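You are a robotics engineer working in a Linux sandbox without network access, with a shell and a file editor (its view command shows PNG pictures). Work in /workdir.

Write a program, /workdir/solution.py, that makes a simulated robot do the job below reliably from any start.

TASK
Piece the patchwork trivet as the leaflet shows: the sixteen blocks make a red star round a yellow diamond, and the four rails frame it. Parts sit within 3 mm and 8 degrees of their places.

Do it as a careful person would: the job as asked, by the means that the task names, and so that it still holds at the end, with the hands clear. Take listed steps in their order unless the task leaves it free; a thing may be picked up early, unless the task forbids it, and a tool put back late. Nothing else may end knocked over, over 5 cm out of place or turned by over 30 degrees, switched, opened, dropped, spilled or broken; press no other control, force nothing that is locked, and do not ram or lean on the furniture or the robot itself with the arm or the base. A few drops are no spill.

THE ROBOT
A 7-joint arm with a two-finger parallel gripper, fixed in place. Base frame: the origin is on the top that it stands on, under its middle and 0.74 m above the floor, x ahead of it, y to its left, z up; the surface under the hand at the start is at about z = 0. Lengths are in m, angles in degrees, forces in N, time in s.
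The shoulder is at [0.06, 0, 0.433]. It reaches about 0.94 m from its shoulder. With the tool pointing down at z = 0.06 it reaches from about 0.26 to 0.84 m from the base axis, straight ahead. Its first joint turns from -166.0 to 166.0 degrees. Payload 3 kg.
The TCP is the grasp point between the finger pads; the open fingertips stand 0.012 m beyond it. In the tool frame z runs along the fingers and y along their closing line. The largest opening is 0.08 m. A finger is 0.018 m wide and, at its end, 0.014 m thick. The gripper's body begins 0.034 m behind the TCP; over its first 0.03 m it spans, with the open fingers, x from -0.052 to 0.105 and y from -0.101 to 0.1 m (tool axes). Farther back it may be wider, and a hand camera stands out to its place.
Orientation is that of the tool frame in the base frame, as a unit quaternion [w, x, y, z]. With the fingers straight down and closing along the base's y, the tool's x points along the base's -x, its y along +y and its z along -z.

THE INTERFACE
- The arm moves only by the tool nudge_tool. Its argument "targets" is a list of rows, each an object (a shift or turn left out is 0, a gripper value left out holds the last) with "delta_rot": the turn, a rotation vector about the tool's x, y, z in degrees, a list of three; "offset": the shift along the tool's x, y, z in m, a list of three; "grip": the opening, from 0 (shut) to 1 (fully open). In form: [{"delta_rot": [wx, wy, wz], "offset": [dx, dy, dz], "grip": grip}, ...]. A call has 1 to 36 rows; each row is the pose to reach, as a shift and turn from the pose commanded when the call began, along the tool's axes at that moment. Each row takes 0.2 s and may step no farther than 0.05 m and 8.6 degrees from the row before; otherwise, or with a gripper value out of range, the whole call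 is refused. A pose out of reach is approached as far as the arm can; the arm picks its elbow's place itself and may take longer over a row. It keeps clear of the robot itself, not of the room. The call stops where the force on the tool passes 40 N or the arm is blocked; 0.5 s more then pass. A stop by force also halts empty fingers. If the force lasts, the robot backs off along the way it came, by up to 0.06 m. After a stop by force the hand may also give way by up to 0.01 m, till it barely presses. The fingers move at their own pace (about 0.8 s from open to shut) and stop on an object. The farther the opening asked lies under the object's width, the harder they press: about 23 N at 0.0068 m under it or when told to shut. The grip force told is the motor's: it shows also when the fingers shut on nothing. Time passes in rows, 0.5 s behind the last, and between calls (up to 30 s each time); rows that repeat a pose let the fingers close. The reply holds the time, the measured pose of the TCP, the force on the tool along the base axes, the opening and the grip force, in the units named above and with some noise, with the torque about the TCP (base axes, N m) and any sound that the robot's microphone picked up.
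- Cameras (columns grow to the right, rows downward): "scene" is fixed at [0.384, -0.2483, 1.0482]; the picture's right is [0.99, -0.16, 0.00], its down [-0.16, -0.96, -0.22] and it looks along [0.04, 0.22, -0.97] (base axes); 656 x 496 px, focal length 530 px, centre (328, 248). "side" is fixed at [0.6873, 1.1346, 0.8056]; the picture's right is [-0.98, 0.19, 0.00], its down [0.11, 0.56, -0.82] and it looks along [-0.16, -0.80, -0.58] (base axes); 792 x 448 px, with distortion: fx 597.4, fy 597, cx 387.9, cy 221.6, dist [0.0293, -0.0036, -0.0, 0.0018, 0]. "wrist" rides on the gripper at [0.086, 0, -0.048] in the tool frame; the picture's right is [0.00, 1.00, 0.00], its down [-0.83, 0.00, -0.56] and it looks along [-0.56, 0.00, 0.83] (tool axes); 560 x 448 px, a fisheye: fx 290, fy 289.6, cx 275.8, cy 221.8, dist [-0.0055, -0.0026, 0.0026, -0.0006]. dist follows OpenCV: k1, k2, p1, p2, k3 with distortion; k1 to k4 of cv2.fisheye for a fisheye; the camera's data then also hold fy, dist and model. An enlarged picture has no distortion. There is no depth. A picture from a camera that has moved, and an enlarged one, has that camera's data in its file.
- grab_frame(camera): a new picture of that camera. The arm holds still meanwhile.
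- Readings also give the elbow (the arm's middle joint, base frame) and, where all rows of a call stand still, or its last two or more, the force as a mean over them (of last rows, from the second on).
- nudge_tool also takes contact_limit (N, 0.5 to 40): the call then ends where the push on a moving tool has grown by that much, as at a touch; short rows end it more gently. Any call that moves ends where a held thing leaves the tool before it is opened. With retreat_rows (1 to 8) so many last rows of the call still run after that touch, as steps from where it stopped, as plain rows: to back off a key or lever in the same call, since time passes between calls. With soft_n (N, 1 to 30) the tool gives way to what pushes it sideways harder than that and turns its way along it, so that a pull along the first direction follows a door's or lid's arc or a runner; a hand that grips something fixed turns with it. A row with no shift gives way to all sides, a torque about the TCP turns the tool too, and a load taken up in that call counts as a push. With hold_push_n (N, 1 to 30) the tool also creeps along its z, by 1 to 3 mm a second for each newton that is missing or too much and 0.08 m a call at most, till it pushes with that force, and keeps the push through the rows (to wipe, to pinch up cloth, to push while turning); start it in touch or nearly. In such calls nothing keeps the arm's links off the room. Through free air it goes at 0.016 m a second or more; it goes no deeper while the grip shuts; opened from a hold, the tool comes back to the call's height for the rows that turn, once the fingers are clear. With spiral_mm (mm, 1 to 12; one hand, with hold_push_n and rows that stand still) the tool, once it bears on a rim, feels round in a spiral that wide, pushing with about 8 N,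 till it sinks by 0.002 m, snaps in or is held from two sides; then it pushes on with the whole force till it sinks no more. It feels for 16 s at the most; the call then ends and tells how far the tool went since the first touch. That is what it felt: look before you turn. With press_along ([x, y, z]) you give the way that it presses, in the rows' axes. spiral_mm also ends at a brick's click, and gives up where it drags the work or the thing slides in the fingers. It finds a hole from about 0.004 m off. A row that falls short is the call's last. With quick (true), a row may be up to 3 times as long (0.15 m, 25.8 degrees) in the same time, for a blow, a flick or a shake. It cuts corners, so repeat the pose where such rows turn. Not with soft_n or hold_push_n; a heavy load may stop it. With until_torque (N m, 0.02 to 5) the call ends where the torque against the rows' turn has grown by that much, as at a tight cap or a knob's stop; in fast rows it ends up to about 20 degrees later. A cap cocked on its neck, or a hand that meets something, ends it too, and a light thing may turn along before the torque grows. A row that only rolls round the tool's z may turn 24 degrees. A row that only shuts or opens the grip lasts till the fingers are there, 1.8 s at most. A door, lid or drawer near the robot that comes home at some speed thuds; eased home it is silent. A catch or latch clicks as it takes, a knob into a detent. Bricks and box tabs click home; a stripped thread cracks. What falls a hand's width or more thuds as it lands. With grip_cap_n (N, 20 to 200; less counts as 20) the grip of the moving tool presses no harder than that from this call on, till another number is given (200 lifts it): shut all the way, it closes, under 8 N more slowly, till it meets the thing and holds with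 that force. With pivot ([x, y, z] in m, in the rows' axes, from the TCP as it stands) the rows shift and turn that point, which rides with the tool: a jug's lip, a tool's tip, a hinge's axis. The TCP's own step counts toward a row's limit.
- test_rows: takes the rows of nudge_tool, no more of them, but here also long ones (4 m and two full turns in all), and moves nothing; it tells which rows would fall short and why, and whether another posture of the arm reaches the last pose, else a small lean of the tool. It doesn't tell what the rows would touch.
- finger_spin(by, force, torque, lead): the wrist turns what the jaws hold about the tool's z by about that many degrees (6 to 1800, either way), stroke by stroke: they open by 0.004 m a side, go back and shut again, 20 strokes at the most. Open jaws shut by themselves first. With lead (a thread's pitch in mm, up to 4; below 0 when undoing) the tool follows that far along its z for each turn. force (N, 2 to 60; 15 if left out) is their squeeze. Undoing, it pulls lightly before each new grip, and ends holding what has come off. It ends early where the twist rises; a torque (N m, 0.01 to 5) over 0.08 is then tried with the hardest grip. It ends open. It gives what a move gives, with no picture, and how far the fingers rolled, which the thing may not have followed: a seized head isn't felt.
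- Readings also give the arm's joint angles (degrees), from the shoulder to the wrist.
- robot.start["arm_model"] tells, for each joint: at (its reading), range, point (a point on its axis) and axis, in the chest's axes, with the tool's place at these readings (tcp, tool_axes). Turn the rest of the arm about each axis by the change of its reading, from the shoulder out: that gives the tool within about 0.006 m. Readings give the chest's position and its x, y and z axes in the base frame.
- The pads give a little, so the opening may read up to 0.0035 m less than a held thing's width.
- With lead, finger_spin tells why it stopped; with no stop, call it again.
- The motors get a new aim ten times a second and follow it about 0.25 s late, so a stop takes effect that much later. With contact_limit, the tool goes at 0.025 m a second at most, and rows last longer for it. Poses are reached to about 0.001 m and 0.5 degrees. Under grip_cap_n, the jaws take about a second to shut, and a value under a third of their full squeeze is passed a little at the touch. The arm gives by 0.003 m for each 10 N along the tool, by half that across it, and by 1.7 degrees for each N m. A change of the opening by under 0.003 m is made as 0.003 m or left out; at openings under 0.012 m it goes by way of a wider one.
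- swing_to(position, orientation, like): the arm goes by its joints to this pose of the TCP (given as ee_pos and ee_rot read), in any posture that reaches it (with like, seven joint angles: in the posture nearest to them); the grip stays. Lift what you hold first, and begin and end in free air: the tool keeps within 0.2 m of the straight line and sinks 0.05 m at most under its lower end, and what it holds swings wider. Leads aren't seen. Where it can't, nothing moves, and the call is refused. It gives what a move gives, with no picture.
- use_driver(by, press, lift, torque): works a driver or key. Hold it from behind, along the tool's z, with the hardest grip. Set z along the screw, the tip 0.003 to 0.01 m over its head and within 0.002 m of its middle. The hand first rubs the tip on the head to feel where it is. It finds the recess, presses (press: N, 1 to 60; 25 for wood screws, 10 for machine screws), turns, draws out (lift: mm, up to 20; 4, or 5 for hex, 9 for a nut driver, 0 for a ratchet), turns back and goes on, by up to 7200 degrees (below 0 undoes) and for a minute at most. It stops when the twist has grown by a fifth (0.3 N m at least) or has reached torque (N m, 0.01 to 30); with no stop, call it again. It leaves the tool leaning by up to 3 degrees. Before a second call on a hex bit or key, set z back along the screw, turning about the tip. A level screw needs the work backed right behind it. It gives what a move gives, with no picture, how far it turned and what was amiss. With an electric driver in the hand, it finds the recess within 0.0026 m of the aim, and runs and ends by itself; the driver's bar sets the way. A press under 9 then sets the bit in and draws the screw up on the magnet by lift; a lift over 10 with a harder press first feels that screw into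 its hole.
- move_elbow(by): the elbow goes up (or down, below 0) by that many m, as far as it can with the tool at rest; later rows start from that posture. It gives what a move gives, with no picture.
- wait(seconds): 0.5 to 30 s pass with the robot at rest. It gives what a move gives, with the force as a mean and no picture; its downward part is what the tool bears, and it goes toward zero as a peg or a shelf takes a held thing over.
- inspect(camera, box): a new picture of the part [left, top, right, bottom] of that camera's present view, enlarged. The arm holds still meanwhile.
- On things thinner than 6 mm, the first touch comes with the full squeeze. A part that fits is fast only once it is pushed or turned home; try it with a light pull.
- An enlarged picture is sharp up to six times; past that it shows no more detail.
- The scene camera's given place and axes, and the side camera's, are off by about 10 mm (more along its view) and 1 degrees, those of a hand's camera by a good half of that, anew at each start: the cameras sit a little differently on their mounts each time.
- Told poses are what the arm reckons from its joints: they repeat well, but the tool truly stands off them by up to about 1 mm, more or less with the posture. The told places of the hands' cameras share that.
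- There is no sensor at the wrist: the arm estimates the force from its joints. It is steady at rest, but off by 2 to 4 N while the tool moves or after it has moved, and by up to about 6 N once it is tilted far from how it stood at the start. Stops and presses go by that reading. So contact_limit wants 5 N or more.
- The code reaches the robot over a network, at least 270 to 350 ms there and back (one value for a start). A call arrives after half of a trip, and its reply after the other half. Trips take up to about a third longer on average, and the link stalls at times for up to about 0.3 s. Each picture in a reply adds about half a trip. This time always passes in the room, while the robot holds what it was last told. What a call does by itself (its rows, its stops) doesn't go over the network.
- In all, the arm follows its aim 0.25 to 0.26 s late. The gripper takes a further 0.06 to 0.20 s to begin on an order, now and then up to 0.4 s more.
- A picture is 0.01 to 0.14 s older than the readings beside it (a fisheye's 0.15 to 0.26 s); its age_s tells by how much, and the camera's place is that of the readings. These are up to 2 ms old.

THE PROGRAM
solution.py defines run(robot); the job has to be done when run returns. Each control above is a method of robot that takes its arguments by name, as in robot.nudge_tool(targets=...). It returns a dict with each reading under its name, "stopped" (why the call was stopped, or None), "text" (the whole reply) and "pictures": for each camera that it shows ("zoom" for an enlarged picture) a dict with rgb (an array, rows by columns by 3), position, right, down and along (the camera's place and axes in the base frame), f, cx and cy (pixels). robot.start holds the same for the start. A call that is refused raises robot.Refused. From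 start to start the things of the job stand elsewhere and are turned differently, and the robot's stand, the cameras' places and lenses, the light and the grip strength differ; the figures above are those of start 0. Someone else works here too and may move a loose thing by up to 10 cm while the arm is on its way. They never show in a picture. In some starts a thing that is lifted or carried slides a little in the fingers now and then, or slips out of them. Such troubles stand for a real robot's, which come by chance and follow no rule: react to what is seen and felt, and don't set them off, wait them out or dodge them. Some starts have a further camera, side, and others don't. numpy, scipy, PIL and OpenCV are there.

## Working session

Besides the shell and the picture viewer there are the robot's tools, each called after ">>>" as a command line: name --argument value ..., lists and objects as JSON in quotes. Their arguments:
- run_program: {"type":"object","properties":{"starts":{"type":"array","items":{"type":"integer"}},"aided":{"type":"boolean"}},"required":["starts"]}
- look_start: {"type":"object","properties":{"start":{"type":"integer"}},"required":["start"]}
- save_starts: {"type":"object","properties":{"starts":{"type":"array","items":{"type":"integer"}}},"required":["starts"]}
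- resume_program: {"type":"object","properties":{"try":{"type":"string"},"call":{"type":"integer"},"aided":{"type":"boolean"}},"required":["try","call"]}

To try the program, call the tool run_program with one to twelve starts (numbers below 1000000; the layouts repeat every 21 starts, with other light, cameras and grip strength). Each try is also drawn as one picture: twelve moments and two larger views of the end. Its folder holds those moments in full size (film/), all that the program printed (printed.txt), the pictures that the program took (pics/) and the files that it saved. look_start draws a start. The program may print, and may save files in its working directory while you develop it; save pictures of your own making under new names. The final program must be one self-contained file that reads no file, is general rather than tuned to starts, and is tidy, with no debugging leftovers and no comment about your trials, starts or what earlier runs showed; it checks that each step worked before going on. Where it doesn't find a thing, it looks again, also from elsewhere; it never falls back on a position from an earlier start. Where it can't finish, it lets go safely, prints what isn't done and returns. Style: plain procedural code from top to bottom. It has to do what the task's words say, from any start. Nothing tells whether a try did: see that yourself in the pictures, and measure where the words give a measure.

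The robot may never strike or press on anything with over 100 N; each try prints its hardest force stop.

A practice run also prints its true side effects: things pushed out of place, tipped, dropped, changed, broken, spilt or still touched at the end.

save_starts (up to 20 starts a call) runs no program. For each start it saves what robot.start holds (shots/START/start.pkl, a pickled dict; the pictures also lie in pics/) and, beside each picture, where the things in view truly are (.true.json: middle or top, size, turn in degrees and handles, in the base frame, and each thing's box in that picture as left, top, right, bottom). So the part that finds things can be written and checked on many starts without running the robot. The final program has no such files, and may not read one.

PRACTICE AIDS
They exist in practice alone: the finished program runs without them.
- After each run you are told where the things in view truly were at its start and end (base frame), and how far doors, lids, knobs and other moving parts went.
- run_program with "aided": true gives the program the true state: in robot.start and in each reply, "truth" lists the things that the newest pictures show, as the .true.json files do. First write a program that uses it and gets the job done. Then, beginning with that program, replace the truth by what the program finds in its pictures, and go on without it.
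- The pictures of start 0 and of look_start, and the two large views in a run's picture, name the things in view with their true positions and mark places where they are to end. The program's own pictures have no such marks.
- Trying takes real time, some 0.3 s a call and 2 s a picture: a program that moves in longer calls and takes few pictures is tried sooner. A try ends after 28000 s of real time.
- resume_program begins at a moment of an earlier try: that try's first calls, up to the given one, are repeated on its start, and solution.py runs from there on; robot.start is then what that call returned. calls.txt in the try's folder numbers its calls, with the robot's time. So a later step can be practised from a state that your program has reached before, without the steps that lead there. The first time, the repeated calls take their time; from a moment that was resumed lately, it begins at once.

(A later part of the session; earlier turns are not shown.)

```bash
cd /workdir; cat src/e_parts.py src/f_arm.py
```

```text
# ---------------------------------------------------------------- blocks and rails in pictures

def block_model(view, kind):
    colour = colours_of(view)
    a = PAINT_HALF
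    sides = np.concatenate([turned(segment((-a, a, 0), (a, a, 0), (0, -1, 0), 14, 0.15), side) for side in range(0, 360, 90)])
    if kind in ("red", "blue"):
        sides = np.concatenate([sides, segment((-a, a, 0), (a, -a, 0), (0.707, 0.707, 0), 14, 0.15)])
    return lambda T: [(sides, colour, 2.5)]


def colour_at(view, T, points):
    uv = project(view, carry(T, points))[None]
    seen = sample(usable_pixels(view), uv, cv2.INTER_NEAREST)[0] > 0
    return np.median(sample(view["rgb"], uv)[0][seen], axis=0) if seen.sum() > len(points) / 3 else None


def name_block(view, T):
    """The kind of the block whose top is at T, and T turned to its coloured corner; (None, T) if it is no block."""
    patch = np.array([(x, y, 0) for y in (0.01, 0.014, 0.018) for x in np.linspace(0.005 - y, y - 0.005, 5)])
    quarters = [colour_at(view, T @ spin(90 * k), patch) for k in range(4)]
    if any(q is None for q in quarters):
        return None, T
    quarters = np.array(quarters, float)
    red, warm = ratio(quarters, 0, 1), ratio(quarters, 1, 2)
    for k in range(4):
        own, other = [k, k - 1], [k - 2, k - 3]
        if red[own].min() > red[other].max() + 0.08 and red[other].max() < 0.09 and warm[own].max() < 0.15 \
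                and quarters[other, 1].min() > 1.2 * quarters[own, 1].max():
            return "red", T @ spin(90 * k)
        if warm[own].max() < -0.05 and red[own].max() < 0 and warm[other].min() > warm[own].max() + 0.2 and red[other].min() > 0:
            return "blue", T @ spin(90 * k)
    ring = np.array([(0.034 * np.cos(a), 0.034 * np.sin(a), 0) for a in np.linspace(0, 2 * np.pi, 24)])
    around = colour_at(view, T, ring)
    plain = np.ptp(red) < 0.05 and np.ptp(warm) < 0.08 and quarters[:, 1].min() > 0.65 * quarters[:, 1].max()
    if plain and -0.04 < red.mean() < 0.09 and -0.05 < warm.mean() < 0.2 and around is not None \
            and quarters[:, 1].mean() > 0.9 * around[1]:
        return "cream", T
    return None, T


def block_shapes(view, plane, half):
    """Rough poses of bright squares and of red or blue half squares of a block's size."""
    step = 0.001
    rgb, valid = plan_view(view, plane, half, step)
    rgb = cv2.GaussianBlur(rgb, (0, 0), 0.8)
    area = (2 * PAINT_HALF / step) ** 2
    layers = ((ratio(rgb, 0, 1), np.arange(0.12, 0.55, 0.06), 3), (ratio(rgb, 2, 0), np.arange(0.04, 0.45, 0.07), 3),
              (rgb.min(2), np.geomspace(55, 245, 14), 4))
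    found = []
    for layer, levels, corners in layers:
        for level in levels:
            mask = cv2.morphologyEx(((layer > level) & valid).astype(np.uint8), cv2.MORPH_OPEN, np.ones((3, 3), np.uint8))
            for outline in cv2.findContours(mask, cv2.RETR_LIST, cv2.CHAIN_APPROX_SIMPLE)[0]:
                size = cv2.contourArea(outline)
                if not 0.55 < size / area * (2 if corners == 3 else 1) < 1.5:
                    continue
                if corners == 4:
                    centre, sides, turn = cv2.minAreaRect(outline)
                    fill = size / (sides[0] * sides[1]) if min(sides) > 0.72 * max(sides) else 0
                else:
                    hull, tips = cv2.minEnclosingTriangle(outline.astype(np.float32))
                    tips = tips.reshape(3, 2)
                    lengths = np.linalg.norm(np.roll(tips, 1, 0) - np.roll(tips, 2, 0), axis=1)
                    a, b = np.delete(tips, lengths.argmax(), 0)
                    centre, turn = (a + b) / 2, np.degrees(np.arctan2(*(a - b)[::-1])) + 45
                    fill = size / hull if 1.15 < lengths.max() / lengths.min() < 1.8 else 0
                if fill > 0.8:
                    found.append((fill, pose(plan_point(plane, rgb, step, centre), (0, 0, turn + yaw_of(plane)))))
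    shapes = []
    for _, T in sorted(found, key=lambda item: -item[0]):
        if all(apart(T, other) > 0.012 for other in shapes):
            shapes.append(T)
    return shapes


def rail_model(view):
    rgb = cv2.GaussianBlur(view["rgb"], (0, 0), 0.6)
    hue, light = np.dstack([ratio(rgb, 0, 2), ratio(rgb, 0, 1)]), np.log(rgb[..., 0] + np.float32(12))
    angles = np.linspace(0, 2 * np.pi, 16, endpoint=False)
    out = np.column_stack([np.cos(angles), np.sin(angles), 0 * angles])
    holes = np.concatenate([np.stack([out * HOLE_RADIUS + (x, 0, 0), np.cross(out, (0, 0, 1)), out], 1) for x in (-HOLE_X, HOLE_X)])

    def model(T):
        eye, outline = carry(inverse(T), camera_of(view)[:3, 3]), []
        for side in range(0, 360, 90):
            length, width = RAIL_HALF[::-1] if side % 180 else RAIL_HALF
            z = -RAIL_THICK if turned(eye, -side)[1] > width else 0
            outline.append(turned(segment((-length, width, z), (length, width, z), (0, -1, 0), 6 if side % 180 else 40, 0.03 + 0.2 * (side % 180 > 0)), side))
        return [(np.concatenate(outline), hue, 0.01), (holes, light, 0.04)]
    return model


def rail_shapes(view, plane, half):
    """Rough poses of brown bars with two dark holes the right way apart."""
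    step = 0.001
    rgb, valid = plan_view(view, plane, half, step)
    light = cv2.GaussianBlur(np.log(rgb[..., 0] + np.float32(12)), (0, 0), 1.3)
    depth = cv2.morphologyEx(light, cv2.MORPH_BLACKHAT, np.ones((13, 13), np.uint8))
    for kernel in (np.ones((1, 17), np.uint8), np.ones((17, 1), np.uint8), np.eye(13, dtype=np.uint8), np.eye(13, dtype=np.uint8)[::-1]):
        depth = np.minimum(depth, cv2.morphologyEx(light, cv2.MORPH_BLACKHAT, kernel))
    brown = cv2.blur(ratio(rgb, 0, 1), (3, 3))
    spots = (depth > 0.2) & (depth == cv2.dilate(depth, np.ones((15, 15)))) & valid & (cv2.blur(brown, (17, 17)) > 0.03)
    spots, shapes = np.argwhere(spots)[:, ::-1].astype(float), []
    for i, a in enumerate(spots):
        for b in spots[:i][abs(np.linalg.norm(spots[:i] - a, axis=1) * step / (2 * HOLE_X) - 1) < 0.13]:
            line = (a + (b - a) * np.r_[-0.12:-0.06:3j, 0.08:0.92:30j, 1.06:1.12:3j][:, None])[None]
            if sample(brown, line).min() > 0.03 and np.ptp(sample(light, line)) < 0.8:
                shapes.append(pose(plan_point(plane, rgb, step, (a + b) / 2), (0, 0, np.degrees(np.arctan2(*(b - a)[::-1])) + yaw_of(plane))))
    return shapes


def fit_part(view, kind, T, reaches, spread, boxes=()):
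    return fit_edges(view, T, (rail_model(view) if kind == "rail" else block_model(view, kind)), reaches, spread, boxes)


def measure_part(view, kind, T):
    """The part of this kind near T as the picture shows it, or None if it is not there."""
    eye = camera_of(view)[:3, 3]
    close = np.linalg.norm(eye - T[:3, 3]) < 0.3
    lean = (3, 3) if kind == "rail" else (10, 10)
    T, share, doubt = fit_part(view, kind, T, (0.005, 0.003, 0.0015), (0.01, 0.01, 0.01 if close else 0.002, *lean, 10))
    if share < 0.6 or not -0.008 < T[2, 3] - S["level"] < 0.05 or not in_sight(eye, T[:3, 3]):
        return None
    if kind != "rail":
        name, T = name_block(view, T)
        if name != kind:
            return None
    return {"kind": kind, "at": T, "doubt": np.linalg.norm(doubt[:3]) / share ** 2, "eye": eye}


def find_parts(view, near, half):
    """The blocks and rails that a picture shows within half of near, seated ones apart."""
    plane = pose((near[0], near[1], S["level"] + 0.01))
    guesses = [name_block(view, T) for T in block_shapes(view, plane, half)]
    guesses += [("rail", T) for T in rail_shapes(view, plane, half + 0.08)]
    parts = []
    for kind, T in guesses:
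        part = kind and measure_part(view, kind, T)
        if part and not is_seated(part) and all(apart(part["at"], other["at"]) > 0.012 for other in parts):
            parts.append(part)
    return parts


def is_seated(part):
    local = inverse(S["board"]) @ part["at"]
    return any(seat["filled"] and seat["kind"] == part["kind"] and np.linalg.norm((local - seat["at"])[:3, 3]) < 0.011
               for seat in S["seats"])


def agreed_parts(sightings):
    """The parts that several views agree on, each where their lines of sight meet."""
    parts = []
    for best in sorted(sightings, key=lambda part: part["doubt"]):
        same = [part for part in sightings if part["kind"] == best["kind"] and apart(part["at"], best["at"]) < 0.016]
        if len(same) < 2 or any(apart(best["at"], part["at"]) < 0.02 for part in parts):
            continue
        weight = np.diag([0, 0, 0.03])
        total = weight @ (0, 0, S["level"] + 0.009)
        for part in same:
            ray = part["at"][:3, 3] - part["eye"]
            across = np.eye(3) - np.outer(ray, ray) / (ray @ ray)
            weight, total = weight + across, total + across @ part["eye"]
        at = pose(np.linalg.solve(weight, total), (0, 0, yaw_of(best["at"])))
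        parts.append({"kind": best["kind"], "at": at, "doubt": 0.01})
    return parts


def remember(sightings):
    """Add the sightings to the list of loose parts, or bring its entries up to date."""
    for seen in sightings:
        known = [part for part in S["parts"] if apart(part["at"], seen["at"]) < 0.018]
        if not known:
            S["parts"].append(seen)
        elif seen["doubt"] < 2 * known[0]["doubt"] or apart(known[0]["at"], seen["at"]) > 0.005:
            known[0].update(seen)


def forget(part):
    S["parts"] = [other for other in S["parts"] if other is not part]


# ---------------------------------------------------------------- the arm's kinematics

def load_arm(start):
    model, chest = start["arm_model"], np.array(start["chest position"])
    points, axes = np.array(model["point"]) + chest, np.array(model["axis"])
    axes /= np.linalg.norm(axes, axis=1, keepdims=True)
    twists = np.zeros((7, 4, 4))
    for twist, point, axis in zip(twists, points, axes):
        twist[:3, :3], twist[:3, 3] = np.cross(np.eye(3), axis), np.cross(point, axis)
    tool = pose(model["tcp"] + chest)
    tool[:3, :3] = Rotation.from_matrix(np.transpose(model["tool_axes"])).as_matrix()
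    wrist, forearm, across = points[4], -axes[4], axes[5]
    balls = [(4, wrist + forearm * a + across * b, r) for a, b, r in (
        (0, 0, 0.056), (0, 0.075, 0.058), (0.08, 0.09, 0.046), (0.16, 0.07, 0.05), (0.24, 0.01, 0.06), (0.33, 0, 0.062))]
    balls += [(6, carry(tool, at), r) for *at, r in (
        (0, 0, -0.14, 0.047), (0, 0, -0.2, 0.047), (0, 0, -0.255, 0.047), (0.03, -0.06, -0.135, 0.034))]
    S["arm"] = {"points": points, "axes": axes, "twists": twists, "tool": tool, "balls": balls,
                "at": np.array(model["at"]), "limits": np.transpose(model["range"])}


def chain(joints):
    """For joint angles (N, 7): how each link has moved from the model's posture, and the hand's pose."""
    arm, T, links = S["arm"], np.eye(4), []
    for twist, angle in zip(arm["twists"], np.radians(joints - arm["at"]).T[..., None, None]):
        T = T @ (np.eye(4) + np.sin(angle) * twist + (1 - np.cos(angle)) * (twist @ twist))
        links.append(T)
    return links, T @ arm["tool"]


def solve_arm(hands, joints, elbow_up=False):
    """Joint angles near the given ones that reach the poses and keep off the limits, and which of them do."""
    arm = S["arm"]
    low, high = arm["limits"] + [[8], [-8]]
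    upright = np.array([0, 0, 2e-5, 0, 0, 0, 0])
    for step in range(30):
        links, reached = chain(joints)
        turn = Rotation.from_matrix(hands[:, :3, :3] @ reached[:, :3, :3].transpose(0, 2, 1)).as_rotvec()
        error = np.hstack([hands[:, :3, 3] - reached[:, :3, 3], 0.3 * turn])
        axes = np.stack([T[:, :3, :3] @ axis for T, axis in zip(links, arm["axes"])], 1)
        points = np.stack([T[:, :3, :3] @ point + T[:, :3, 3] for T, point in zip(links, arm["points"])], 1)
        slopes = np.concatenate([np.cross(axes, reached[:, None, :3, 3] - points), 0.3 * axes], 2)
        excess = np.radians(np.clip(joints, low, high) - joints)
        pull = upright * (elbow_up and step < 22)
        weight = 0.02 * (excess != 0) + pull + (2e-3 if step < 8 else 1e-4)
        wish = slopes @ error[..., None] + (0.02 * excess - pull * np.radians(joints))[..., None]
        change = np.linalg.solve(slopes @ slopes.transpose(0, 2, 1) + weight[..., None] * np.eye(7), wish)[..., 0]
        joints = joints + np.degrees(change) / np.maximum(1, np.abs(change).max(1, keepdims=True) / 0.4)
    return joints, (np.abs(error).max(1) < 0.001) & (np.abs(excess).max(1) < 0.06)


def first_guesses(hands):
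    """Postures to solve from: the plain one, with the last joint wound either way, and the wrist flipped either way."""
    angle, guesses = azimuth(hands[:, :3, 3]), []
    for aside, flip, wound in ((0, 0, 20), (0, 0, -110), (20, 145, -45), (-20, -145, -45)):
        last = wrap(angle + aside + 180 - yaw_of(hands) - flip - wound / 2 + 22) + wound / 2 - 22
        guesses.append(np.column_stack(np.broadcast_arrays(angle + aside, 30, 0, 135, flip, 20, last)))
    return np.array(guesses, float)


# ---------------------------------------------------------------- room round the hand

BODY_POINTS = np.vstack([box_points(low, high, 0.019) for low, high in HAND_BOXES])
FINGER_POINTS = np.vstack([box_points((-0.009, 0, -0.009), (0.009, 0.0145, TIP), 0.009),
                           box_points((-0.0105, 0.01, -0.034), (0.0105, 0.027, -0.017), 0.018)])


def part_points(kind, T):
    return carry(T, box_points(*box_of(kind, T)[1:], 0.015))


def stand_distance(points):
    column = np.hypot(radius_of(points), np.maximum(points[..., 2] - SHOULDER[2], 0)) - COLUMN_RADIUS
    pedestal = np.maximum(np.linalg.norm(points[..., :2], axis=-1) - PEDESTAL_RADIUS, points[..., 2] - PLATE[0][2])
    return np.minimum.reduce([box_distance(points, np.eye(4), *np.array(PLATE)), column, pedestal])


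def board_boxes(board):
    boxes = [(board, np.array([-BOARD_HALF, -BOARD_HALF, -BOARD_THICK]), np.array([BOARD_HALF, BOARD_HALF, 0]))]
    for (x, y), (radius, height, _) in free_pegs():
        r = radius + 0.001
        boxes.append((board @ pose((x, y, 0)), np.array([-r, -r, 0]), np.array([r, r, height])))
    return boxes + seated_boxes(board)


def loose_boxes(but=None):
    boxes = (box_of(part["kind"], part["at"]) for part in S["parts"] if part is not but)
    return [(T, low - 0.0015, high + 0.0015) for T, low, high in boxes]


def low_distance(points, boxes):
    """Distance from each point to the nearest of the boxes, where it is under 0.03."""
    flat = points.reshape(-1, 3)
    distance = np.full(len(flat), 0.03)
    index = np.flatnonzero(flat[:, 2] < 0.085)
    x, y = flat[index, 0], flat[index, 1]
    for T, low, high in boxes:
        reach = np.linalg.norm(low) + 0.03
        near = index[(abs(x - T[0, 3]) < reach) & (abs(y - T[1, 3]) < reach)]
        if len(near):
            distance[near] = np.minimum(distance[near], box_distance(flat[near], T, low, high))
    return distance.reshape(points.shape[:-1])


def hand_room(hands, opening, load=None, touching=False, target=None, board=None):
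    """Spare room round the hand's body with its load, and round the fingers, for each pose.

    load holds points of the carried part in the hand's frame; when touching, it may rest on low things.
    target is the loose part that the fingers go for.
    """
    boxes = board_boxes(S["board"] if board is None else board) if "board" in S else []
    others = boxes + loose_boxes(target)
    wary = 0.0 if S["calibrated"] else 0.015
    points = carry_all(hands, BODY_POINTS)
    body = np.minimum.reduce([low_distance(points, boxes + loose_boxes()) - 0.004, points[..., 2] - 0.012,
                              tall_distance(points) - 0.007 - wary, stand_distance(points) - 0.004]).min(1)
    if load is not None:
        points = carry_all(hands, load)
        body = np.minimum(body, np.minimum(tall_distance(points) + 0.006 * touching, stand_distance(points) - 0.003).min(1))
        if not touching:
            body = np.minimum(body, np.minimum(low_distance(points, others), points[..., 2] - 0.008).min(1) - 0.004)
    finger = FINGER_POINTS + np.reshape(opening, (-1, 1, 1)) * (0, 0.5, 0)
    points = carry_all(hands, np.concatenate([finger, finger * (1, -1, 1)], 1))
    fingers = np.minimum.reduce([low_distance(points, others), points[..., 2],
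                                 tall_distance(points) + 0.003 - wary, stand_distance(points) - 0.004]).min(1)
    return body, fingers


def arm_room(joints):
    links, _ = chain(joints)
    room = np.inf
    for link, centre, radius in S["arm"]["balls"]:
        points = links[link][:, :3, :3] @ centre + links[link][:, :3, 3]
        room = np.minimum(room, np.minimum(tall_distance(points) - 0.012, stand_distance(points)) - radius)
    return room


def rate_ways(ways, opening, load=None, target=None, board=None):
    """How awkward each way is (inf if it cannot be done), and the joint angles at its start.

    A way is a few hand poses joined by straight moves, from free air down to the work.
    """
    ways = np.asarray(ways)
    count = len(ways)
    opening = np.broadcast_to(opening, count)
    load = None if load is None else np.broadcast_to(load, (count, *load.shape[-2:]))
    body, fingers, alive = np.full(count, np.inf), np.full(count, np.inf), np.arange(count)
    cost, start = np.full(count, np.inf), np.zeros((count, 7))
    for k in reversed(range(ways.shape[1])):
        room = hand_room(ways[alive, k], opening[alive], None if load is None else load[alive], k > 0, target, board)
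        body[alive], fingers[alive] = np.minimum(body[alive], room[0]), np.minimum(fingers[alive], room[1])
        alive = alive[(body[alive] > 0) & (fingers[alive] > 0)]
        if not len(alive):
            return cost, start
    guesses = first_guesses(ways[alive, -1])
    tiled = np.tile(ways[alive], (len(guesses), 1, 1, 1))
    joints, good = solve_arm(tiled[:, -1], guesses.reshape(-1, 7), elbow_up=True)
    room = arm_room(joints)
    for k in reversed(range(ways.shape[1] - 1)):
        before = joints
        joints, reached = solve_arm(tiled[:, k], joints)
        good &= reached & (np.abs(joints - before).max(1) < 30)
        room = np.minimum(room, arm_room(joints))
    margin = np.abs(joints[:, None] - S["arm"]["limits"]).min((1, 2))
    posture = np.abs(joints[:, 2]) / 25 + np.abs(joints[:, 4]) / 100 + np.clip(1 - margin / 20, 0, 1) + np.clip(1 - room / 0.02, 0, 1)
    posture = np.where(good & (room > 0), posture, np.inf).reshape(len(guesses), -1)
    start[alive] = joints.reshape(len(guesses), -1, 7)[posture.argmin(0), np.arange(len(alive))]
    cost[alive] = posture.min(0) + np.clip(1 - body[alive] / 0.015, 0, 1) + np.clip(1 - fingers[alive] / 0.005, 0, 1)
    return cost, start


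# ---------------------------------------------------------------- moving

def note(reply):
    """Keep a reply's readings, in the frame that the hand camera's places are told in. Returns why it stopped."""
    w, x, y, z = reply["ee_rot"]
    hand = pose(reply["ee_pos"] + S["shift"])
    hand[:3, :3] = Rotation.from_quat([x, y, z, w]).as_matrix()
    S.update(hand=hand, joints=np.array(reply["joint angles"]), opening=reply["grip_width"])
    return reply["stopped"]


def rows_through(goals, step):
    rows, last = [], np.eye(4)
    for goal in inverse(S["hand"]) @ goals:
        leg = inverse(last) @ goal
        count = int(max(np.linalg.norm(leg[:3, 3]) / step, np.linalg.norm(rotation_of(leg)) / 6)) + 1
        for share in np.arange(1, count + 1) / count:
            T = last @ pose(leg[:3, 3] * share, rotation_of(leg) * share)
            rows.append({"offset": T[:3, 3].tolist(), "delta_rot": rotation_of(T).tolist()})
        last = goal
    return rows


def move(*goals, step=0.02, **options):
    """Straight moves through the goals. Returns why the arm stopped short, if it did."""
    return note(S["robot"].nudge_tool(targets=rows_through(goals, step), **options))


def feel(goal, force=7):
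    """A slow straight move that ends at a touch."""
    return move(goal, step=0.005, contact_limit=force)


def set_grip(opening):
    note(S["robot"].nudge_tool(targets=[{"grip": float(np.clip(opening / FULL_OPEN, 0, 1))}]))


def held_points():
    return part_points(S["held"]["kind"], S["held"]["at"]) if S["held"] else None


def room_along(postures):
    """Least spare room while the joints go straight from each posture to the next."""
    steps = [np.linspace(a, b, int((np.abs(b - a) * (1, 1, 1, 1, 0.5, 0.5, 0.25)).max()) + 2) for a, b in zip(postures, postures[1:])]
    joints = np.vstack(steps)
    body, fingers = hand_room(chain(joints)[1], S["opening"], held_points())
    return min(body.min(), fingers.min() - 0.004, arm_room(joints).min())


def route(start, end, rise, middle, timing):
    """Postures from start to end on which the hand keeps its height.

    It may rise on the way, keep to a middle radius, and turn early or late (timing under or over 1).
    """
    a, b = chain(np.array([start, end]))[1][:, :3, 3]
    radii = radius_of(np.array([a, b]))
    legs = int(max(np.ptp(radii) / 0.15, abs(end[0] - start[0]) / 50, np.abs(end - start)[2:6].max() / 60)) + 1
    shares = np.linspace(0, 1, max(legs, 3 if middle or timing != 1 else 1) + 1)
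    shares = shares if rise else shares[1:-1]
    if not len(shares):
        return [start, end]
    joints = start + (end - start) * shares[:, None]
    joints[:, 6] = start[6] + (end[6] - start[6]) * shares ** timing
    hands = chain(joints)[1]
    for hand, share in zip(hands, shares):
        radius = middle if middle and 0 < share < 1 else radii[0] + share * (radii[1] - radii[0])
        hand[:3, 3] = polar(radius, azimuth(hand[:3, 3]), a[2] + share * (b[2] - a[2]) + rise)
    return [start, *solve_arm(hands, joints)[0], end]


def travel(goal, joints):
    """Go through free air to the goal in the given posture, as low as there is room for."""
    start = S["joints"]
    wanted = min(room_along([start, start]) - 0.002, room_along([joints, joints]) - 0.002, 0.006)
    routes = (route(start, joints, rise, middle, timing) for rise in (0, 0.025, 0.06, 0.12, 0.2, 0.3)
              for middle in (None, 0.42, 0.32) for timing in (1, 4, 0.25))
    postures = next((r for r in routes if room_along(r) > wanted), None)
    if postures is None:
        raise RuntimeError("no free route")
    for posture, hand in zip(postures[1:], [*chain(np.array(postures))[1][1:-1], goal]):
        x, y, z, w = Rotation.from_matrix(hand[:3, :3]).as_quat().tolist()
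        stopped = note(S["robot"].swing_to(position=(hand[:3, 3] - S["shift"]).tolist(), orientation=[w, x, y, z], like=posture.tolist()))
        if stopped:
            raise RuntimeError(stopped)


def look(point=None, half=None):
    """A picture from the hand camera: all of it, or enlarged to what lies within half of the point."""
    if point is None:
        picture = S["robot"].grab_frame(camera="wrist")["pictures"]["wrist"]
    else:
        lens = dict(S["lens"], told=S["hand"] @ camera_on_hand())
        rows, columns = lens["rgb"].shape[:2]
        centre = np.clip(project(lens, np.array(point)), 20, (columns - 20, rows - 20))
        span = max(47, lens["focal"][0] * np.arctan2(half, np.linalg.norm(camera_of(lens)[:3, 3] - point)))
        box = np.clip([centre - span, centre + span], 0, (columns, rows)).astype(int).ravel().tolist()
        picture = S["robot"].inspect(camera="wrist", box=box)["pictures"]["zoom"]
    view = make_view(picture, S["opening"])
    S["shift"] = S["shift"] + 0.15 * (view["hand"][:3, 3] - S["hand"][:3, 3])
    S["hand"] = view["hand"]
    return view


def viewing_pose(point, yaw, lean, distance):
    """The hand pose whose camera looks straight at the point."""
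    hand = hand_pose((0, 0, 0), yaw, lean)
    return pose(point - carry(hand @ camera_on_hand(), (0, 0, distance))) @ hand


def go_to_best(hands, costs):
    """Travel to the handiest of the poses that the arm can get to. Returns whether it did."""
    awkward, joints = rate_ways(np.array(hands)[:, None], S["opening"], held_points())
    total = awkward + costs + np.abs(joints - S["joints"]).max(1) / 200
    for index in np.argsort(total)[:4]:
        if np.isfinite(total[index]):
            try:
                travel(hands[index], joints[index])
                return True
            except (RuntimeError, S["robot"].Refused):
                continue
    return False
```

```bash
cd /workdir; cat src/g_survey.py dev/shim.py dev/lib.py
```

```text
# ---------------------------------------------------------------- getting to know the table

SWEEP_RADIUS, SWEEP_HEIGHT = 0.47, 0.36


def sweep_to(angle):
    """Go to a high pose at this azimuth, the camera looking almost straight down."""
    hand = hand_pose(polar(SWEEP_RADIUS, angle, SWEEP_HEIGHT), angle + 270, 25)
    if not go_to_best([hand], 0):
        raise RuntimeError("cannot get above the table")


def find_board_roughly():
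    """Find the board in the scene camera's picture or else from above; the arm ends high up."""
    move(raised(S["hand"], max(0.0, SWEEP_HEIGHT - S["hand"][2, 3])), step=0.04)
    view = make_view(S["robot"].grab_frame(camera="scene")["pictures"]["scene"], 0)
    view["usable"] = np.ones(view["rgb"].shape[:2], np.uint8)
    board, score = spot_board(view, (0.4, 0.05), 0.4, range(0, 90, 6))
    for angle in (10, 50, -30, 90, -70):
        if score > 0.65:
            return board
        sweep_to(angle)
        board, score = spot_board(look(), S["hand"][:2, 3], 0.3, range(0, 90, 6))
    raise RuntimeError("the board is nowhere to be seen")


def sweep(middle):
    """Overlapping views from above, along an arc across the board's azimuth."""
    angles = middle + np.arange(-70, 61, 10)
    views = []
    for angle in angles if azimuth(S["hand"][:3, 3]) < middle else angles[::-1]:
        sweep_to(angle)
        views.append(look())
    return views


def best_board(views, near):
    """The board's pose from the one of the views that is closest to it."""
    view = min(views, key=lambda v: np.linalg.norm(v["told"][:2, 3] - near[:2, 3]))
    board, _ = spot_board(view, near[:2, 3], 0.1, range(0, 90, 3))
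    return levelled(fit_board(view, board, (0.008, 0.004, 0.003), (0.01, 0.01, 0.01, 1, 1, 4))[0], S["level"])


def tip_height(hand):
    """Height of the fingertips' lowest edge."""
    return carry(hand, [(-0.009, 0, TIP), (0.009, 0, TIP)])[:, 2].min()


def touch_down(lowest, force=7):
    """Feel straight down, the fingertips going no lower than given. The height at which they touch, or None."""
    touched = feel(raised(S["hand"], lowest - tip_height(S["hand"])), force)
    return tip_height(S["hand"]) if touched else None


def calibrate():
    """Measure how the camera sits on the hand, from views of the board and a touch on it."""
    centre, views, boards = S["board"][:3, 3].copy(), [], []
    for turn, aside, distance in ((270, 0.06, 0.2), (350, 0, 0.24), (270, -0.07, 0.28), (180, 0.07, 0.24), (100, 0, 0.24), (180, -0.06, 0.18)):
        choices = [(change, farther) for change in (0, -15, 15, -30) for farther in (0, 0.05, 0.1, 0.18)]
        hands = [viewing_pose(centre, azimuth(centre) + turn + change, 0, distance + farther) @ pose((0, aside, 0)) for change, farther in choices]
        if go_to_best(hands, np.array([abs(change) / 20 + farther * 10 for change, farther in choices])):
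            view = look(centre, 0.14)
            board, _ = spot_board(view, centre, 0.03, yaw_of(S["board"]) + np.arange(-4, 5, 2))
            board, share, _ = fit_board(view, board, (0.006, 0.003, 0.002, 0.0015), (0.01, 0.01, 0.01, 2, 2, 3))
            if share > 0.55:
                views.append(view)
                boards.append(board)
    if len(views) < 3:
        raise RuntimeError("too few clear views of the board")
    mount, S["board"], _ = solve_mount(views, boards)
    centre = S["board"][:3, 3]
    set_grip(0)
    if go_to_best([hand_pose(centre + (0, 0, 0.05), yaw_of(S["board"]) + turn) for turn in range(0, 360, 90)], 0):
        height = touch_down(S["level"] - 0.008)
        move(raised(S["hand"], 0.06))
        if height is not None and abs(height - S["level"]) < 0.005:
            S["level"] = height
            mount, S["board"], _ = solve_mount(views, boards)
    S.update(mount=mount, calibrated=True)


def begin(robot):
    start = robot.start
    lens = make_view(start["pictures"]["wrist"], start["grip_width"])
    S.clear()
    S.update(robot=robot, lens=lens, shift=lens["hand"][:3, 3] - start["ee_pos"], mount=np.eye(4), calibrated=False,
             level=BOARD_THICK, seats=seats(), parts=[], held=None, shunned=[])
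    load_arm(start)
    note(start)


def face_leaflet():
    """Turn the board's frame so that its top is the side on which the leaflet stands."""
    frames = [S["board"] @ spin(turn) for turn in range(0, 360, 90)]
    beyond = [(x, 0.27, 0.12) for x in (-0.06, 0, 0.06)]
    S["board"] = S["home"] = min(frames, key=lambda T: tall_distance(carry(T, beyond)).mean())


def list_parts(views):
    S["parts"] = agreed_parts([part for view in views for part in find_parts(view, view["told"][:3, 3], 0.5)])


def survey():
    """Map the table, calibrate the camera and list the loose parts."""
    board = find_board_roughly()
    views = sweep(azimuth(board[:3, 3]))
    S["board"] = best_board(views, board)
    build_map(views)
    calibrate()
    for view in views:
        view.pop("usable", None)
    build_map(views)
    face_leaflet()
    list_parts(views)


# ---------------------------------------------------------------- looking again

def view_from_above(point, distance, half, unlike=None):
    """A picture of what lies round the point, from the handiest side (another than the yaw unlike), or None."""
    choices = [(yaw, lean, farther) for yaw in range(0, 360, 30) for lean in (0, 20) for farther in (0, 0.08)]
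    hands = np.array([viewing_pose(point, yaw, lean, distance + farther) for yaw, lean, farther in choices])
    costs = np.array([(20 - lean) / 60 + farther * 10 for _, lean, farther in choices])
    costs += [0 if in_sight(carry(hand, CAMERA_AT), point) else 5 for hand in hands]
    if unlike is not None:
        costs += 3 * (abs(wrap(yaw_of(hands) - unlike)) < 60)
    return look(point, half) if go_to_best(hands, costs) else None


def held_boxes(view):
    return [box_of(S["held"]["kind"], view["hand"] @ S["held"]["at"])] if S["held"] else []


def board_is_there(view):
    """Check the board's pose against a picture, and take up small changes."""
    board, share, _ = fit_board(view, S["board"], (0.003, 0.0015), (0.0006, 0.0006, 0.0002, 0.05, 0.05, 0.25), held_boxes(view))
    if share < 0.55 or apart(board, S["board"]) > 0.002:
        return False
    S["board"] = levelled(board, S["level"])
    return True


def find_board_again():
    """Look for the board from above until two pictures in a row agree on it."""
    yaw, sure = None, False
    for attempt in range(6):
        view = view_from_above(S["board"][:3, 3], 0.22 if sure else 0.28, 0.16 if sure else 0.26, yaw)
        if view is None:
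            break
        yaw = yaw_of(view["hand"])
        if sure and board_is_there(view):
            return
        board, score = spot_board(view, S["board"][:3, 3], 0.13, yaw_of(S["board"]) + np.arange(-36, 37, 3))
        board, share, _ = fit_board(view, board, (0.007, 0.004, 0.002, 0.0015), (0.006, 0.006, 0.0003, 0.1, 0.1, 3), held_boxes(view))
        sure = score > 0.4 and share > 0.55
        if sure:
            S["board"] = levelled(board, S["level"])
    raise RuntimeError("the board is lost")


def search_near(point, kind):
    """Look round a point, from up to three sides, until a new part of this kind turns up."""
    point, yaw = np.array([point[0], point[1], S["level"]]), None
    before = sum(part["kind"] == kind for part in S["parts"])
    for distance in (0.26, 0.22, 0.28):
        view = view_from_above(point, distance, 0.24 if kind == "rail" else 0.17, yaw)
        if view is not None:
            yaw = yaw_of(view["hand"])
            remember(find_parts(view, point, 0.2))
        if sum(part["kind"] == kind for part in S["parts"]) > before:
            return


def search_everywhere(kind):
    """Sweep the table anew, then look more closely at the board and round the robot's stand."""
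    find_board_again()
    centre = S["board"][:3, 3]
    list_parts(sweep(azimuth(centre)))
    for point in [centre] + [polar(0.24, azimuth(centre) + angle, 0) for angle in (-55, -20, -85, 30)]:
        if not any(part["kind"] == kind for part in S["parts"]):
            search_near(point, kind)




# ---- development shim
import pickle as _pk, time as _tm, traceback as _tb
np.set_printoptions(precision=1, suppress=True, linewidth=170)
_OUT = open('out.txt', 'w'); _LOG = []; _T0 = _tm.time()
def say(*a): print('%4.0f|%5.0f' % (_tm.time() - _T0, S.get('clock', 0)), *a, file=_OUT, flush=True)
def _p(T): return '(%.1f %.1f %.1f y%.1f t%.1f)' % (*(T[:3, 3] * 1000), yaw_of(T), tilt_of(T))
_note, _look, _travel = note, look, travel
def note(reply):
    r = _note(reply); S['clock'] = reply['clock']; S['force'] = reply['ft_force']
    if r and 'by as much as was asked' not in r: say('STOPPED', r[:200], _p(S['hand']), reply['ft_force'])
    if reply.get('sound'): say('SOUND', reply['sound'])
    return r
def _state():
    import copy
    return copy.deepcopy({k: S[k] for k in ('mount', 'level', 'seats', 'parts', 'held', 'board', 'calibrated', 'joints', 'hand', 'opening', 'shift') if k in S})
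def look(*a):
    v = _look(*a); v['n'] = len(_LOG)
    _LOG.append(None)
    with open('views.pkl', 'ab') as f:
        _pk.dump(dict(view={k: (cv2.imencode('.png', x)[1] if k == 'rgb' else x) for k, x in v.items()}, args=a, state=_state(), by=_tb.extract_stack()[-2].name), f)
    return v
def travel(goal, joints):
    t = _tm.time()
    try: _travel(goal, joints)
    except Exception as e:
        say('travel failed', e, _p(goal), joints.round()); raise
    if np.abs(S['joints'] - joints).max() > 6: say('posture differs', joints.round(), S['joints'].round())
import pickle,time,sys,json,glob
sys.path.insert(0,'/workdir')
exec(''.join(open(f).read() for f in sorted(glob.glob('/workdir/src/[a-z]_*.py'))))
np.set_printoptions(precision=1,suppress=True,linewidth=200)
def _p(T): return '(%.1f %.1f %.1f y%.1f t%.1f)' % (*(T[:3, 3] * 1000), yaw_of(T), tilt_of(T))
def views_of(run):
    out=[]
    with open(glob.glob(f'/workdir/runs/{run}*/views.pkl')[0],'rb') as f:
        while True:
            try: e=pickle.load(f)
            except EOFError: return out
            out.append(e)
def load(e,state=True):
    v=dict(e['view']); v['rgb']=cv2.imdecode(v['rgb'],1)
    if state: S.update(e['state'])
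    return v
def start(st):
    class R:
        start=pickle.load(open(f'/workdir/shots/{st%21}/start.pkl','rb'))
        Refused=KeyError
    begin(R)
def truth(st):
    T={}
    for f in glob.glob(f'/workdir/shots/{st%21}/pics/*.true.json'):
        for t in json.load(open(f))['things']: T[tuple(t['centre'])]=t
    return list(T.values())
def dots(im,v,P,c=(0,255,0),r=1):
    for u in project(v,P):
        if np.abs(u).max()<5000: cv2.circle(im,(int(round(u[0]*8)),int(round(u[1]*8))),r*6,c,-1,cv2.LINE_AA,3)
def wire(im,v,T,low,high,c=(0,255,0)):
    P=box_points(low,high,.002); P=P[(np.isclose(P,low)|np.isclose(P,high)).sum(1)>1]
    dots(im,v,carry(T,P),c)
def show(ims,cols=3,name='a'):
    h=max(i.shape[0] for i in ims); w=max(i.shape[1] for i in ims)
    ims=[np.pad(i,((0,h-i.shape[0]),(0,w-i.shape[1]),(0,0))) for i in ims]+[np.zeros((h,w,3),np.uint8)]*(-len(ims)%cols)
    cv2.imwrite(f'/workdir/tmp/{name}.png',np.vstack([np.hstack(ims[i:i+cols]) for i in range(0,len(ims),cols)])[...,::-1])
```

```bash
cd /workdir; cat src/h_job.py
```

```text
# ---------------------------------------------------------------- picking

def grasp(turn, along, lean, depth):
    """A hand pose in a part's frame: the fingertips' lowest edge is depth under its top and along from its middle."""
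    hand = hand_pose((0, 0, 0), 0, lean)
    edge = carry(hand, (-0.009 * np.clip(lean / 30, -1, 1), 0, TIP))
    return spin(turn) @ pose((along - edge[0], 0, -depth - tip_height(hand))) @ hand


def fine_grasps(kind):
    """Shallow grasps, from which a part can be let down beside its neighbours: poses and costs, by turn and variant."""
    turns, shifts = ((0, 180), (0, -0.02, 0.02, -0.04, 0.04, -0.06, 0.06)) if kind == "rail" else ((0, 90, 180, 270), (0, -0.009, 0.009))
    variants = [(along, lean) for along in shifts for lean in (0, -12, 12, 25, 40)]
    hands = [[grasp(turn, along, lean, 0.005 if lean else 0.004) for along, lean in variants] for turn in turns]
    return np.array(hands), np.array([[abs(along) / max(shifts) + abs(lean) / 8 for along, lean in variants]] * len(turns))


def coarse_grasps(kind):
    """Deep grasps at any lean, and for blocks at any turn, to bring a part out of an awkward place."""
    turns, shifts = ((0, 180), np.arange(-0.08, 0.09, 0.02)) if kind == "rail" else (range(0, 360, 15), (0, -0.008, 0.008))
    choices = [(turn, along, lean) for turn in turns for along in shifts for lean in (0, -12, 15, 30, 40, 50, 60)]
    hands = [grasp(turn, along, lean, 0.01 if lean > 20 else 0.007) for turn, along, lean in choices]
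    costs = [1.5 * (turn % 45 > 0) + 1.0 * (turn % 90 > 0) + 0.5 * abs(along) / max(shifts) + abs(lean) / 60 for turn, along, lean in choices]
    return np.array(hands), np.array(costs)


def grip_widths(kind, hands):
    """How wide a part is along the closing line, for hand poses in its frame."""
    return 2 * np.abs(hands[:, :2, 1]) @ half_size(kind)[:2]


def plan_pick(part, grasps, costs):
    """The best way to take the part with one of the grasps, or None."""
    kind, at = part["kind"], part["at"]
    if tilt_of(at) < 2.5:
        at = levelled(at, at[2, 3])
    grasps, costs = grasps[np.isfinite(costs)], costs[np.isfinite(costs)]
    hands, widths = at @ grasps, grip_widths(kind, grasps)
    load = carry_all(inverse(grasps), part_points(kind, np.eye(4)))
    outward = pose(np.array(polar(0.06, azimuth(at[:3, 3]), 0.038)) - (SHOULDER[0], 0, 0))
    hovers = ((0, raised(hands, 0.055)), (0.4, outward @ hands), (0.5, raised(hands, 0.025) @ pose((0, 0, -0.05))))
    for shunned in S["shunned"]:
        costs = costs + 2.5 * ((np.abs(hands - shunned)[:, :3, 3].max(1) < 0.012) & (np.abs(hands - shunned)[:, :3, :3].max((1, 2)) < 0.15))
    best = None
    for (hover_cost, hover), (gap_cost, gap) in itertools.product(hovers, ((0, 0.012), (0.6, 0.006))):
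        worth = np.flatnonzero(costs + hover_cost + gap_cost < (best["cost"] if best else np.inf))
        if not len(worth):
            continue
        ways = np.stack([hover, raised(hands, 0.02), hands], 1)[worth]
        awkward, joints = rate_ways(ways, widths[worth] + gap, load[worth], part)
        total = awkward + costs[worth] + hover_cost + gap_cost + np.abs(joints - S["joints"]).max(1) / 300
        k = total.argmin()
        if total[k] < (best["cost"] if best else np.inf):
            best = {"cost": total[k], "way": ways[k], "joints": joints[k], "width": widths[worth[k]], "gap": gap}
    return best


def nearly_at(hand):
    step = inverse(S["hand"]) @ hand
    return np.linalg.norm(step[:3, 3]) < 0.025 and np.linalg.norm(rotation_of(step)) < 22


def in_reach(way):
    return "would fall short" not in S["robot"].test_rows(targets=rows_through(way, 0.02))


def look_at_part(part):
    """Measure the part and its neighbours from close by. Returns whether it is where it was thought to be."""
    kind, point = part["kind"], part["at"][:3, 3]
    view = look(point, 0.13 if kind == "rail" else 0.075)
    sightings = find_parts(view, point, 0.09)
    own = [seen for seen in sightings if seen["kind"] == kind and apart(seen["at"], part["at"]) < 0.018]
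    own = own[0] if own else measure_part(view, kind, part["at"])
    remember(sightings)
    if own:
        part.update(own)
    return bool(own)


def holding():
    return S["opening"] > 0.012


def pick(part, grasps, costs):
    """Take the part, looking at it last from just above. Returns whether the hand now holds it."""
    kind, looked = part["kind"], False
    for attempt in range(5):
        plan = plan_pick(part, grasps, costs)
        if plan is None:
            return False
        if not nearly_at(plan["way"][0]):
            S["shunned"].append(plan["way"][-1])
            travel(plan["way"][0], plan["joints"])
            S["shunned"].pop()
            looked = False
        if abs(S["opening"] - plan["width"] - plan["gap"]) > 0.002:
            set_grip(plan["width"] + plan["gap"])
        if looked and in_reach(plan["way"]):
            break
        if looked:
            S["shunned"].append(plan["way"][-1])
        elif not look_at_part(part):
            S["shunned"].append(plan["way"][-1])
            forget(part)
            search_near(part["at"][:3, 3], kind)
            return False
        looked = True
    else:
        return False
    hover, low, hand = plan["way"]
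    blocked = move(hover, low) or feel(hand) and S["hand"][2, 3] > hand[2, 3] + 0.0015
    if not blocked:
        set_grip(0)
    held = {"kind": kind, "at": inverse(S["hand"]) @ part["at"]}
    if not blocked and 2 * half_size(kind)[1] - 0.004 < S["opening"] < plan["width"] + 0.003:
        if not move(low, hover, step=0.012) and holding():
            forget(part)
            S["held"] = held
            return True
    S["shunned"].append(hand)
    set_grip(plan["width"] + plan["gap"])
    move(low, hover)
    forget(part)
    search_near(part["at"][:3, 3], kind)
    return False


def check_held(view):
    """Measure how the part now lies in the fingers. Returns whether the picture showed it clearly."""
    held = S["held"]
    across = abs(held["at"][1, 1]) > 0.7
    spread = (0.003, 0.0004, 0.002, 0.8, 5, 0.8) if across else (0.0004, 0.003, 0.002, 5, 0.8, 0.8)
    slips = [(0, 0, 0)] + list(itertools.product((0, -0.006, 0.006, -0.012, 0.012), (0, 0.003), (0, -12, 12, -24, 24)))
    best = 0, None
    for x, z, pitch in slips:
        guess = view["hand"] @ pose((x, 0, z + 0.01), (0, pitch, 0)) @ pose((0, 0, -0.01)) @ held["at"]
        T, share, _ = fit_part(view, held["kind"], guess, (0.003, 0.002, 0.001), spread)
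        best = max(best, (share, T), key=lambda fit: fit[0])
        if share > 0.85:
            break
    if best[0] > 0.6:
        held["at"] = inverse(view["hand"]) @ best[1]
    return best[0] > 0.6


# ---------------------------------------------------------------- setting a part aside, to take it anew

def flat_height(points):
    """For each set of points: the height of the mapped surface under them if it is all flat and low, else nan."""
    heights = S["heights"][map_cell(points)]
    least, low, middle, high, most = np.percentile(heights, (0, 10, 50, 90, 100), axis=-1)
    return np.where((least > -0.015) & (most < 0.018) & (high - low < 0.007), middle, np.nan)


def set_aside():
    """Put the held part down where there is room on all sides."""
    kind, in_hand = S["held"]["kind"], S["held"]["at"]
    hx, hy, thick = half_size(kind)
    now = S["hand"] @ in_hand
    ticks = np.arange(-0.4, 0.41, 0.025)
    spots = np.stack(np.meshgrid(ticks, ticks, [0]), -1).reshape(-1, 3) + S["board"][:3, 3]
    spots = spots[(radius_of(spots) > 0.31) & (radius_of(spots) < 0.66)]
    turns = range(-90, 91, 30)
    places = np.array([pose(spot, (0, 0, yaw_of(now) + azimuth(spot) - azimuth(now[:3, 3]) + turn)) for spot in spots for turn in turns])
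    around = carry_all(places, box_points((-hx - 0.022, -hy - 0.022, 0), (hx + 0.022, hy + 0.022, 0), 0.012))
    floors = flat_height(around)
    room = np.minimum(low_distance(around, board_boxes(S["board"]) + loose_boxes()), tall_distance(around) - 0.05).min(1)
    places[:, 2, 3] = floors + thick
    costs = np.linalg.norm(places[:, :2, 3] - S["board"][:2, 3], axis=1) * 3 + abs(radius_of(places[:, :3, 3]) - 0.45) * 4
    costs += np.tile(np.abs(turns), len(spots)) / 150 + np.linalg.norm(places[:, :2, 3] - now[:2, 3], axis=1) * 2
    free = np.flatnonzero(np.isfinite(floors) & (room > 0.004))
    free = free[np.argsort(costs[free])[:250]]
    hands = places[free] @ inverse(in_hand)
    ways = np.stack([raised(hands, 0.05), raised(hands, 0.012), raised(hands, 0.003)], 1)
    awkward, joints = rate_ways(ways, S["opening"], held_points())
    total = awkward + costs[free]
    for k in np.argsort(total)[:3]:
        if not np.isfinite(total[k]):
            break
        travel(ways[k, 0], joints[k])
        if not move(ways[k, 1]) and feel(raised(hands[k], -0.008), 5) and holding():
            at = S["hand"] @ in_hand
            set_grip(S["opening"] + 0.012)
            S["held"] = None
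            S["parts"].append({"kind": kind, "at": levelled(at, at[2, 3]), "doubt": 0.01})
            move(ways[k, 0])
            return
        move(ways[k, 0])
    raise RuntimeError("no room to set the part down")


# ---------------------------------------------------------------- seating a part

def seating_ways(seat, board, grasps):
    """For hand poses in the part's frame: the ways down to where the fingertips just clear the neighbours' tops."""
    ways = []
    for hand in board @ seat["at"] @ grasps:
        depth = board[2, 3] + seat["at"][2, 3] - tip_height(hand)
        ways.append([raised(hand, height) for height in (0.036, 0.019, max(depth, 0) + 0.0008)])
    return np.array(ways)


def rate_seating(seat, board, grasps):
    load = carry_all(inverse(grasps), part_points(seat["kind"], np.eye(4)))
    return rate_ways(seating_ways(seat, board, grasps), grip_widths(seat["kind"], grasps) + 0.006, load, board=board)


def seating_costs(seat, board):
    """The fine grasps, each with what it costs to seat the part with it."""
    grasps, costs = fine_grasps(seat["kind"])
    costs = costs + rate_seating(seat, board, grasps.reshape(-1, 4, 4))[0].reshape(costs.shape)
    if len(like_turns(seat["kind"])) > 1:
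        costs[:] = costs.min(0)
    return grasps.reshape(-1, 4, 4), costs.ravel()


def slide_board(shift):
    """Press on the board's middle with the shut fingers and draw it along the table."""
    inner = [seat["at"][:3, 3] for seat in S["seats"] if seat["filled"] and seat["kind"] == "blue"]
    point = carry(S["board"], np.mean(inner, axis=0) if inner else (0, 0, 0))
    set_grip(0)
    hands = np.array([hand_pose(point + (0, 0, TIP + 0.001), yaw_of(S["board"]) + turn) for turn in range(0, 360, 90)])
    awkward, joints = rate_ways(np.stack([raised(hands, 0.045), hands, raised(pose(shift) @ hands, 0.02)], 1), 0)
    best = awkward.argmin()
    if not np.isfinite(awkward[best]):
        raise RuntimeError("the board cannot be slid")
    travel(raised(hands[best], 0.045), joints[best])
    if touch_down(point[2] - 0.005) is not None:
        rows = rows_through([pose(shift) @ S["hand"]], 0.004)
        note(S["robot"].nudge_tool(targets=[{"offset": [0, 0, 0]}] * 6 + rows + rows[-1:] * 4, hold_push_n=20))
        S["board"] = pose(shift) @ S["board"]
    move(raised(S["hand"], 0.05))
    set_grip(FULL_OPEN)
    find_board_again()


def make_room(seat, cost_now):
    """Slide the board a little if that gives the hand room at the seat; it stays within 45 mm of where it stood."""
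    rim = box_points((-BOARD_HALF, -BOARD_HALF, 0), (BOARD_HALF, BOARD_HALF, 0), 0.01)
    best = cost_now - 1, None
    for length, angle in itertools.product((0.02, 0.032, 0.043), range(0, 360, 30)):
        shift = carry(S["home"] @ spin(angle), (length, 0, 0)) - S["board"][:3, 3]
        board = pose(shift) @ S["board"]
        points = carry(board, rim)
        if min(low_distance(points, loose_boxes()).min(), tall_distance(points).min() + 0.003, stand_distance(points).min()) < 0.002:
            continue
        new = np.abs(carry(inverse(S["home"]), points)[:, :2]).max(1) > BOARD_HALF + 0.012
        in_the_way = (S["heights"][map_cell(points[new])] > 0.006).sum()
        cost = seating_costs(seat, board)[1].min() + 15 * np.linalg.norm(shift) + min(in_the_way / 8, 3)
        best = min(best, (cost, shift), key=lambda option: option[0])
    if best[1] is not None:
        slide_board(best[1])


def fetch(seat):
    """Take a part for the seat. One that cannot be taken suitably is first moved to where it can."""
    kind = seat["kind"]
    grasps, costs = seating_costs(seat, S["board"])
    if costs.min() > 3 and seat.setdefault("slides", 0) < 2:
        seat["slides"] += 1
        make_room(seat, costs.min())
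        grasps, costs = seating_costs(seat, S["board"])
    if not np.isfinite(costs.min()):
        raise RuntimeError("the hand has no room at the seat")
    if not any(part["kind"] == kind for part in S["parts"]):
        search_everywhere(kind)
    parts = sorted((part for part in S["parts"] if part["kind"] == kind), key=lambda part: apart(part["at"], S["board"]))
    if not parts:
        raise RuntimeError("no such part is to be seen")
    costs = np.where(costs < costs.min() + 2.6, costs - costs.min(), np.inf)
    part = easiest(parts, grasps, costs, 5)
    if part:
        pick(part, grasps, costs)
        return
    crowd = [other for other in S["parts"] if any(0 < apart(other["at"], part["at"]) < 0.08 for part in parts)]
    for group in [parts] + [[other] for other in crowd]:
        grasps, costs = coarse_grasps(group[0]["kind"])
        part = easiest(group, grasps, costs, np.inf)
        if part:
            if pick(part, grasps, costs):
                set_aside()
            return
    S["parts"] = [part for part in S["parts"] if part["kind"] != kind]
    raise RuntimeError("no such part can be reached")


def easiest(parts, grasps, costs, limit):
    best = None
    for part in parts:
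        plan = plan_pick(part, grasps, costs)
        if plan and plan["cost"] < limit:
            best, limit = part, plan["cost"] - 0.3
        if limit < 1:
            break
    return best


def plan_seating(seat):
    """The best way to seat the part as it is held, and the joint angles at its start; None if there is none."""
    grasps = np.array([spin(turn) @ inverse(S["held"]["at"]) for turn in like_turns(seat["kind"])])
    awkward, joints = rate_seating(seat, S["board"], grasps)
    best = (awkward + np.abs(joints - S["joints"]).max(1) / 300).argmin()
    deep = -tip_height(grasps[best])
    if np.isfinite(awkward[best]) and 0.0005 < deep < (0.011 if seat["kind"] == "rail" else 0.0065):
        return seating_ways(seat, S["board"], grasps)[best], joints[best]
    return None


def settle_at(hand):
    """Move to the pose and correct what is left over."""
    for attempt in range(4):
        stopped = move(hand)
        if stopped:
            raise RuntimeError(stopped)
        if apart(S["hand"], hand) < 0.0005 and abs(wrap(yaw_of(S["hand"]) - yaw_of(hand))) < 0.3:
            return


def lower_onto_seat(seat):
    """Carry the part over its seat, measure both in one picture and let it down. Returns whether it got there."""
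    misses = iter(((0, 0), (0, 0), (0.001, 0), (-0.001, 0), (0, 0.001), (0, -0.001)))
    looked = False
    for attempt in range(16):
        plan = plan_seating(seat)
        if plan is None:
            return False
        way, joints = plan
        if not nearly_at(way[0]):
            travel(way[0], joints)
            looked = False
        if not looked:
            view = look(carry(S["hand"], (0.025, 0, 0.03)), 0.11)
            if not check_held(view):
                return False
            looked = board_is_there(view)
            if not looked:
                find_board_again()
            continue
        aside = next(misses, None)
        if aside is None:
            return False
        hover, low, release = pose((*aside, 0)) @ way
        settle_at(low)
        stopped = feel(raised(S["hand"], release[2, 3] - S["hand"][2, 3]), 8)
        if not holding() or not stopped or S["hand"][2, 3] < release[2, 3] + 0.001:
            return True
        move(hover)
        looked = False
    return False


def let_go_and_press(seat):
    """Let the part drop home, then press on it; the height of the touch tells whether it is seated."""
    kind, top = seat["kind"], S["level"] + seat["at"][2, 3]
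    set_grip(2 * half_size(kind)[1] + 0.007)
    S["held"] = None
    move(raised(S["hand"], 0.018))
    set_grip(0)
    height = touch_down(top - 0.005, 10)
    move(raised(S["hand"], 0.05))
    if height is None or abs(height - top) > 0.0015:
        return False
    if kind == "rail":
        at = S["board"] @ seat["at"]
        T, share, _ = fit_part(look(at[:3, 3], 0.13), kind, at, (0.004, 0.002, 0.0015), (0.002, 0.002, 0.002, 0.5, 3, 1))
        return share > 0.4 and tilt_of(T) < 2.5
    return True


def recover():
    """After trouble: get the hand up, and look for a part that it has lost."""
    lost = S["held"] if not holding() else None
    if lost:
        S["held"] = None
    where = S["hand"][:3, 3].copy()
    if room_along([S["joints"], S["joints"]]) < 0:
        move(raised(S["hand"], 0.03))
    if lost:
        set_grip(FULL_OPEN)
        search_near(where, lost["kind"])


def fill(seat):
    """Bring a part to the seat, trying again after whatever goes wrong. Returns whether it sits there."""
    for attempt in range(14):
        try:
            if S["held"] and (S["held"]["kind"] != seat["kind"] or attempt % 4 == 3):
                set_aside()
            if not S["held"]:
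                fetch(seat)
            if not S["held"]:
                continue
            if not lower_onto_seat(seat):
                set_aside()
            elif let_go_and_press(seat):
                return True
            else:
                set_grip(FULL_OPEN)
                search_near((S["board"] @ seat["at"])[:3, 3], seat["kind"])
        except (RuntimeError, S["robot"].Refused) as trouble:
            print(f"{seat['kind']}: {trouble}")
            recover()
    return False


def run(robot):
    begin(robot)
    survey()
    for number, seat in enumerate(S["seats"], 1):
        seat["filled"] = fill(seat)
        if not seat["filled"]:
            print(f"Not done: parts {number} to {len(S['seats'])} are not seated.")
            break
    set_grip(FULL_OPEN)
    view_from_above(S["board"][:3, 3], 0.26, 0.15)
```

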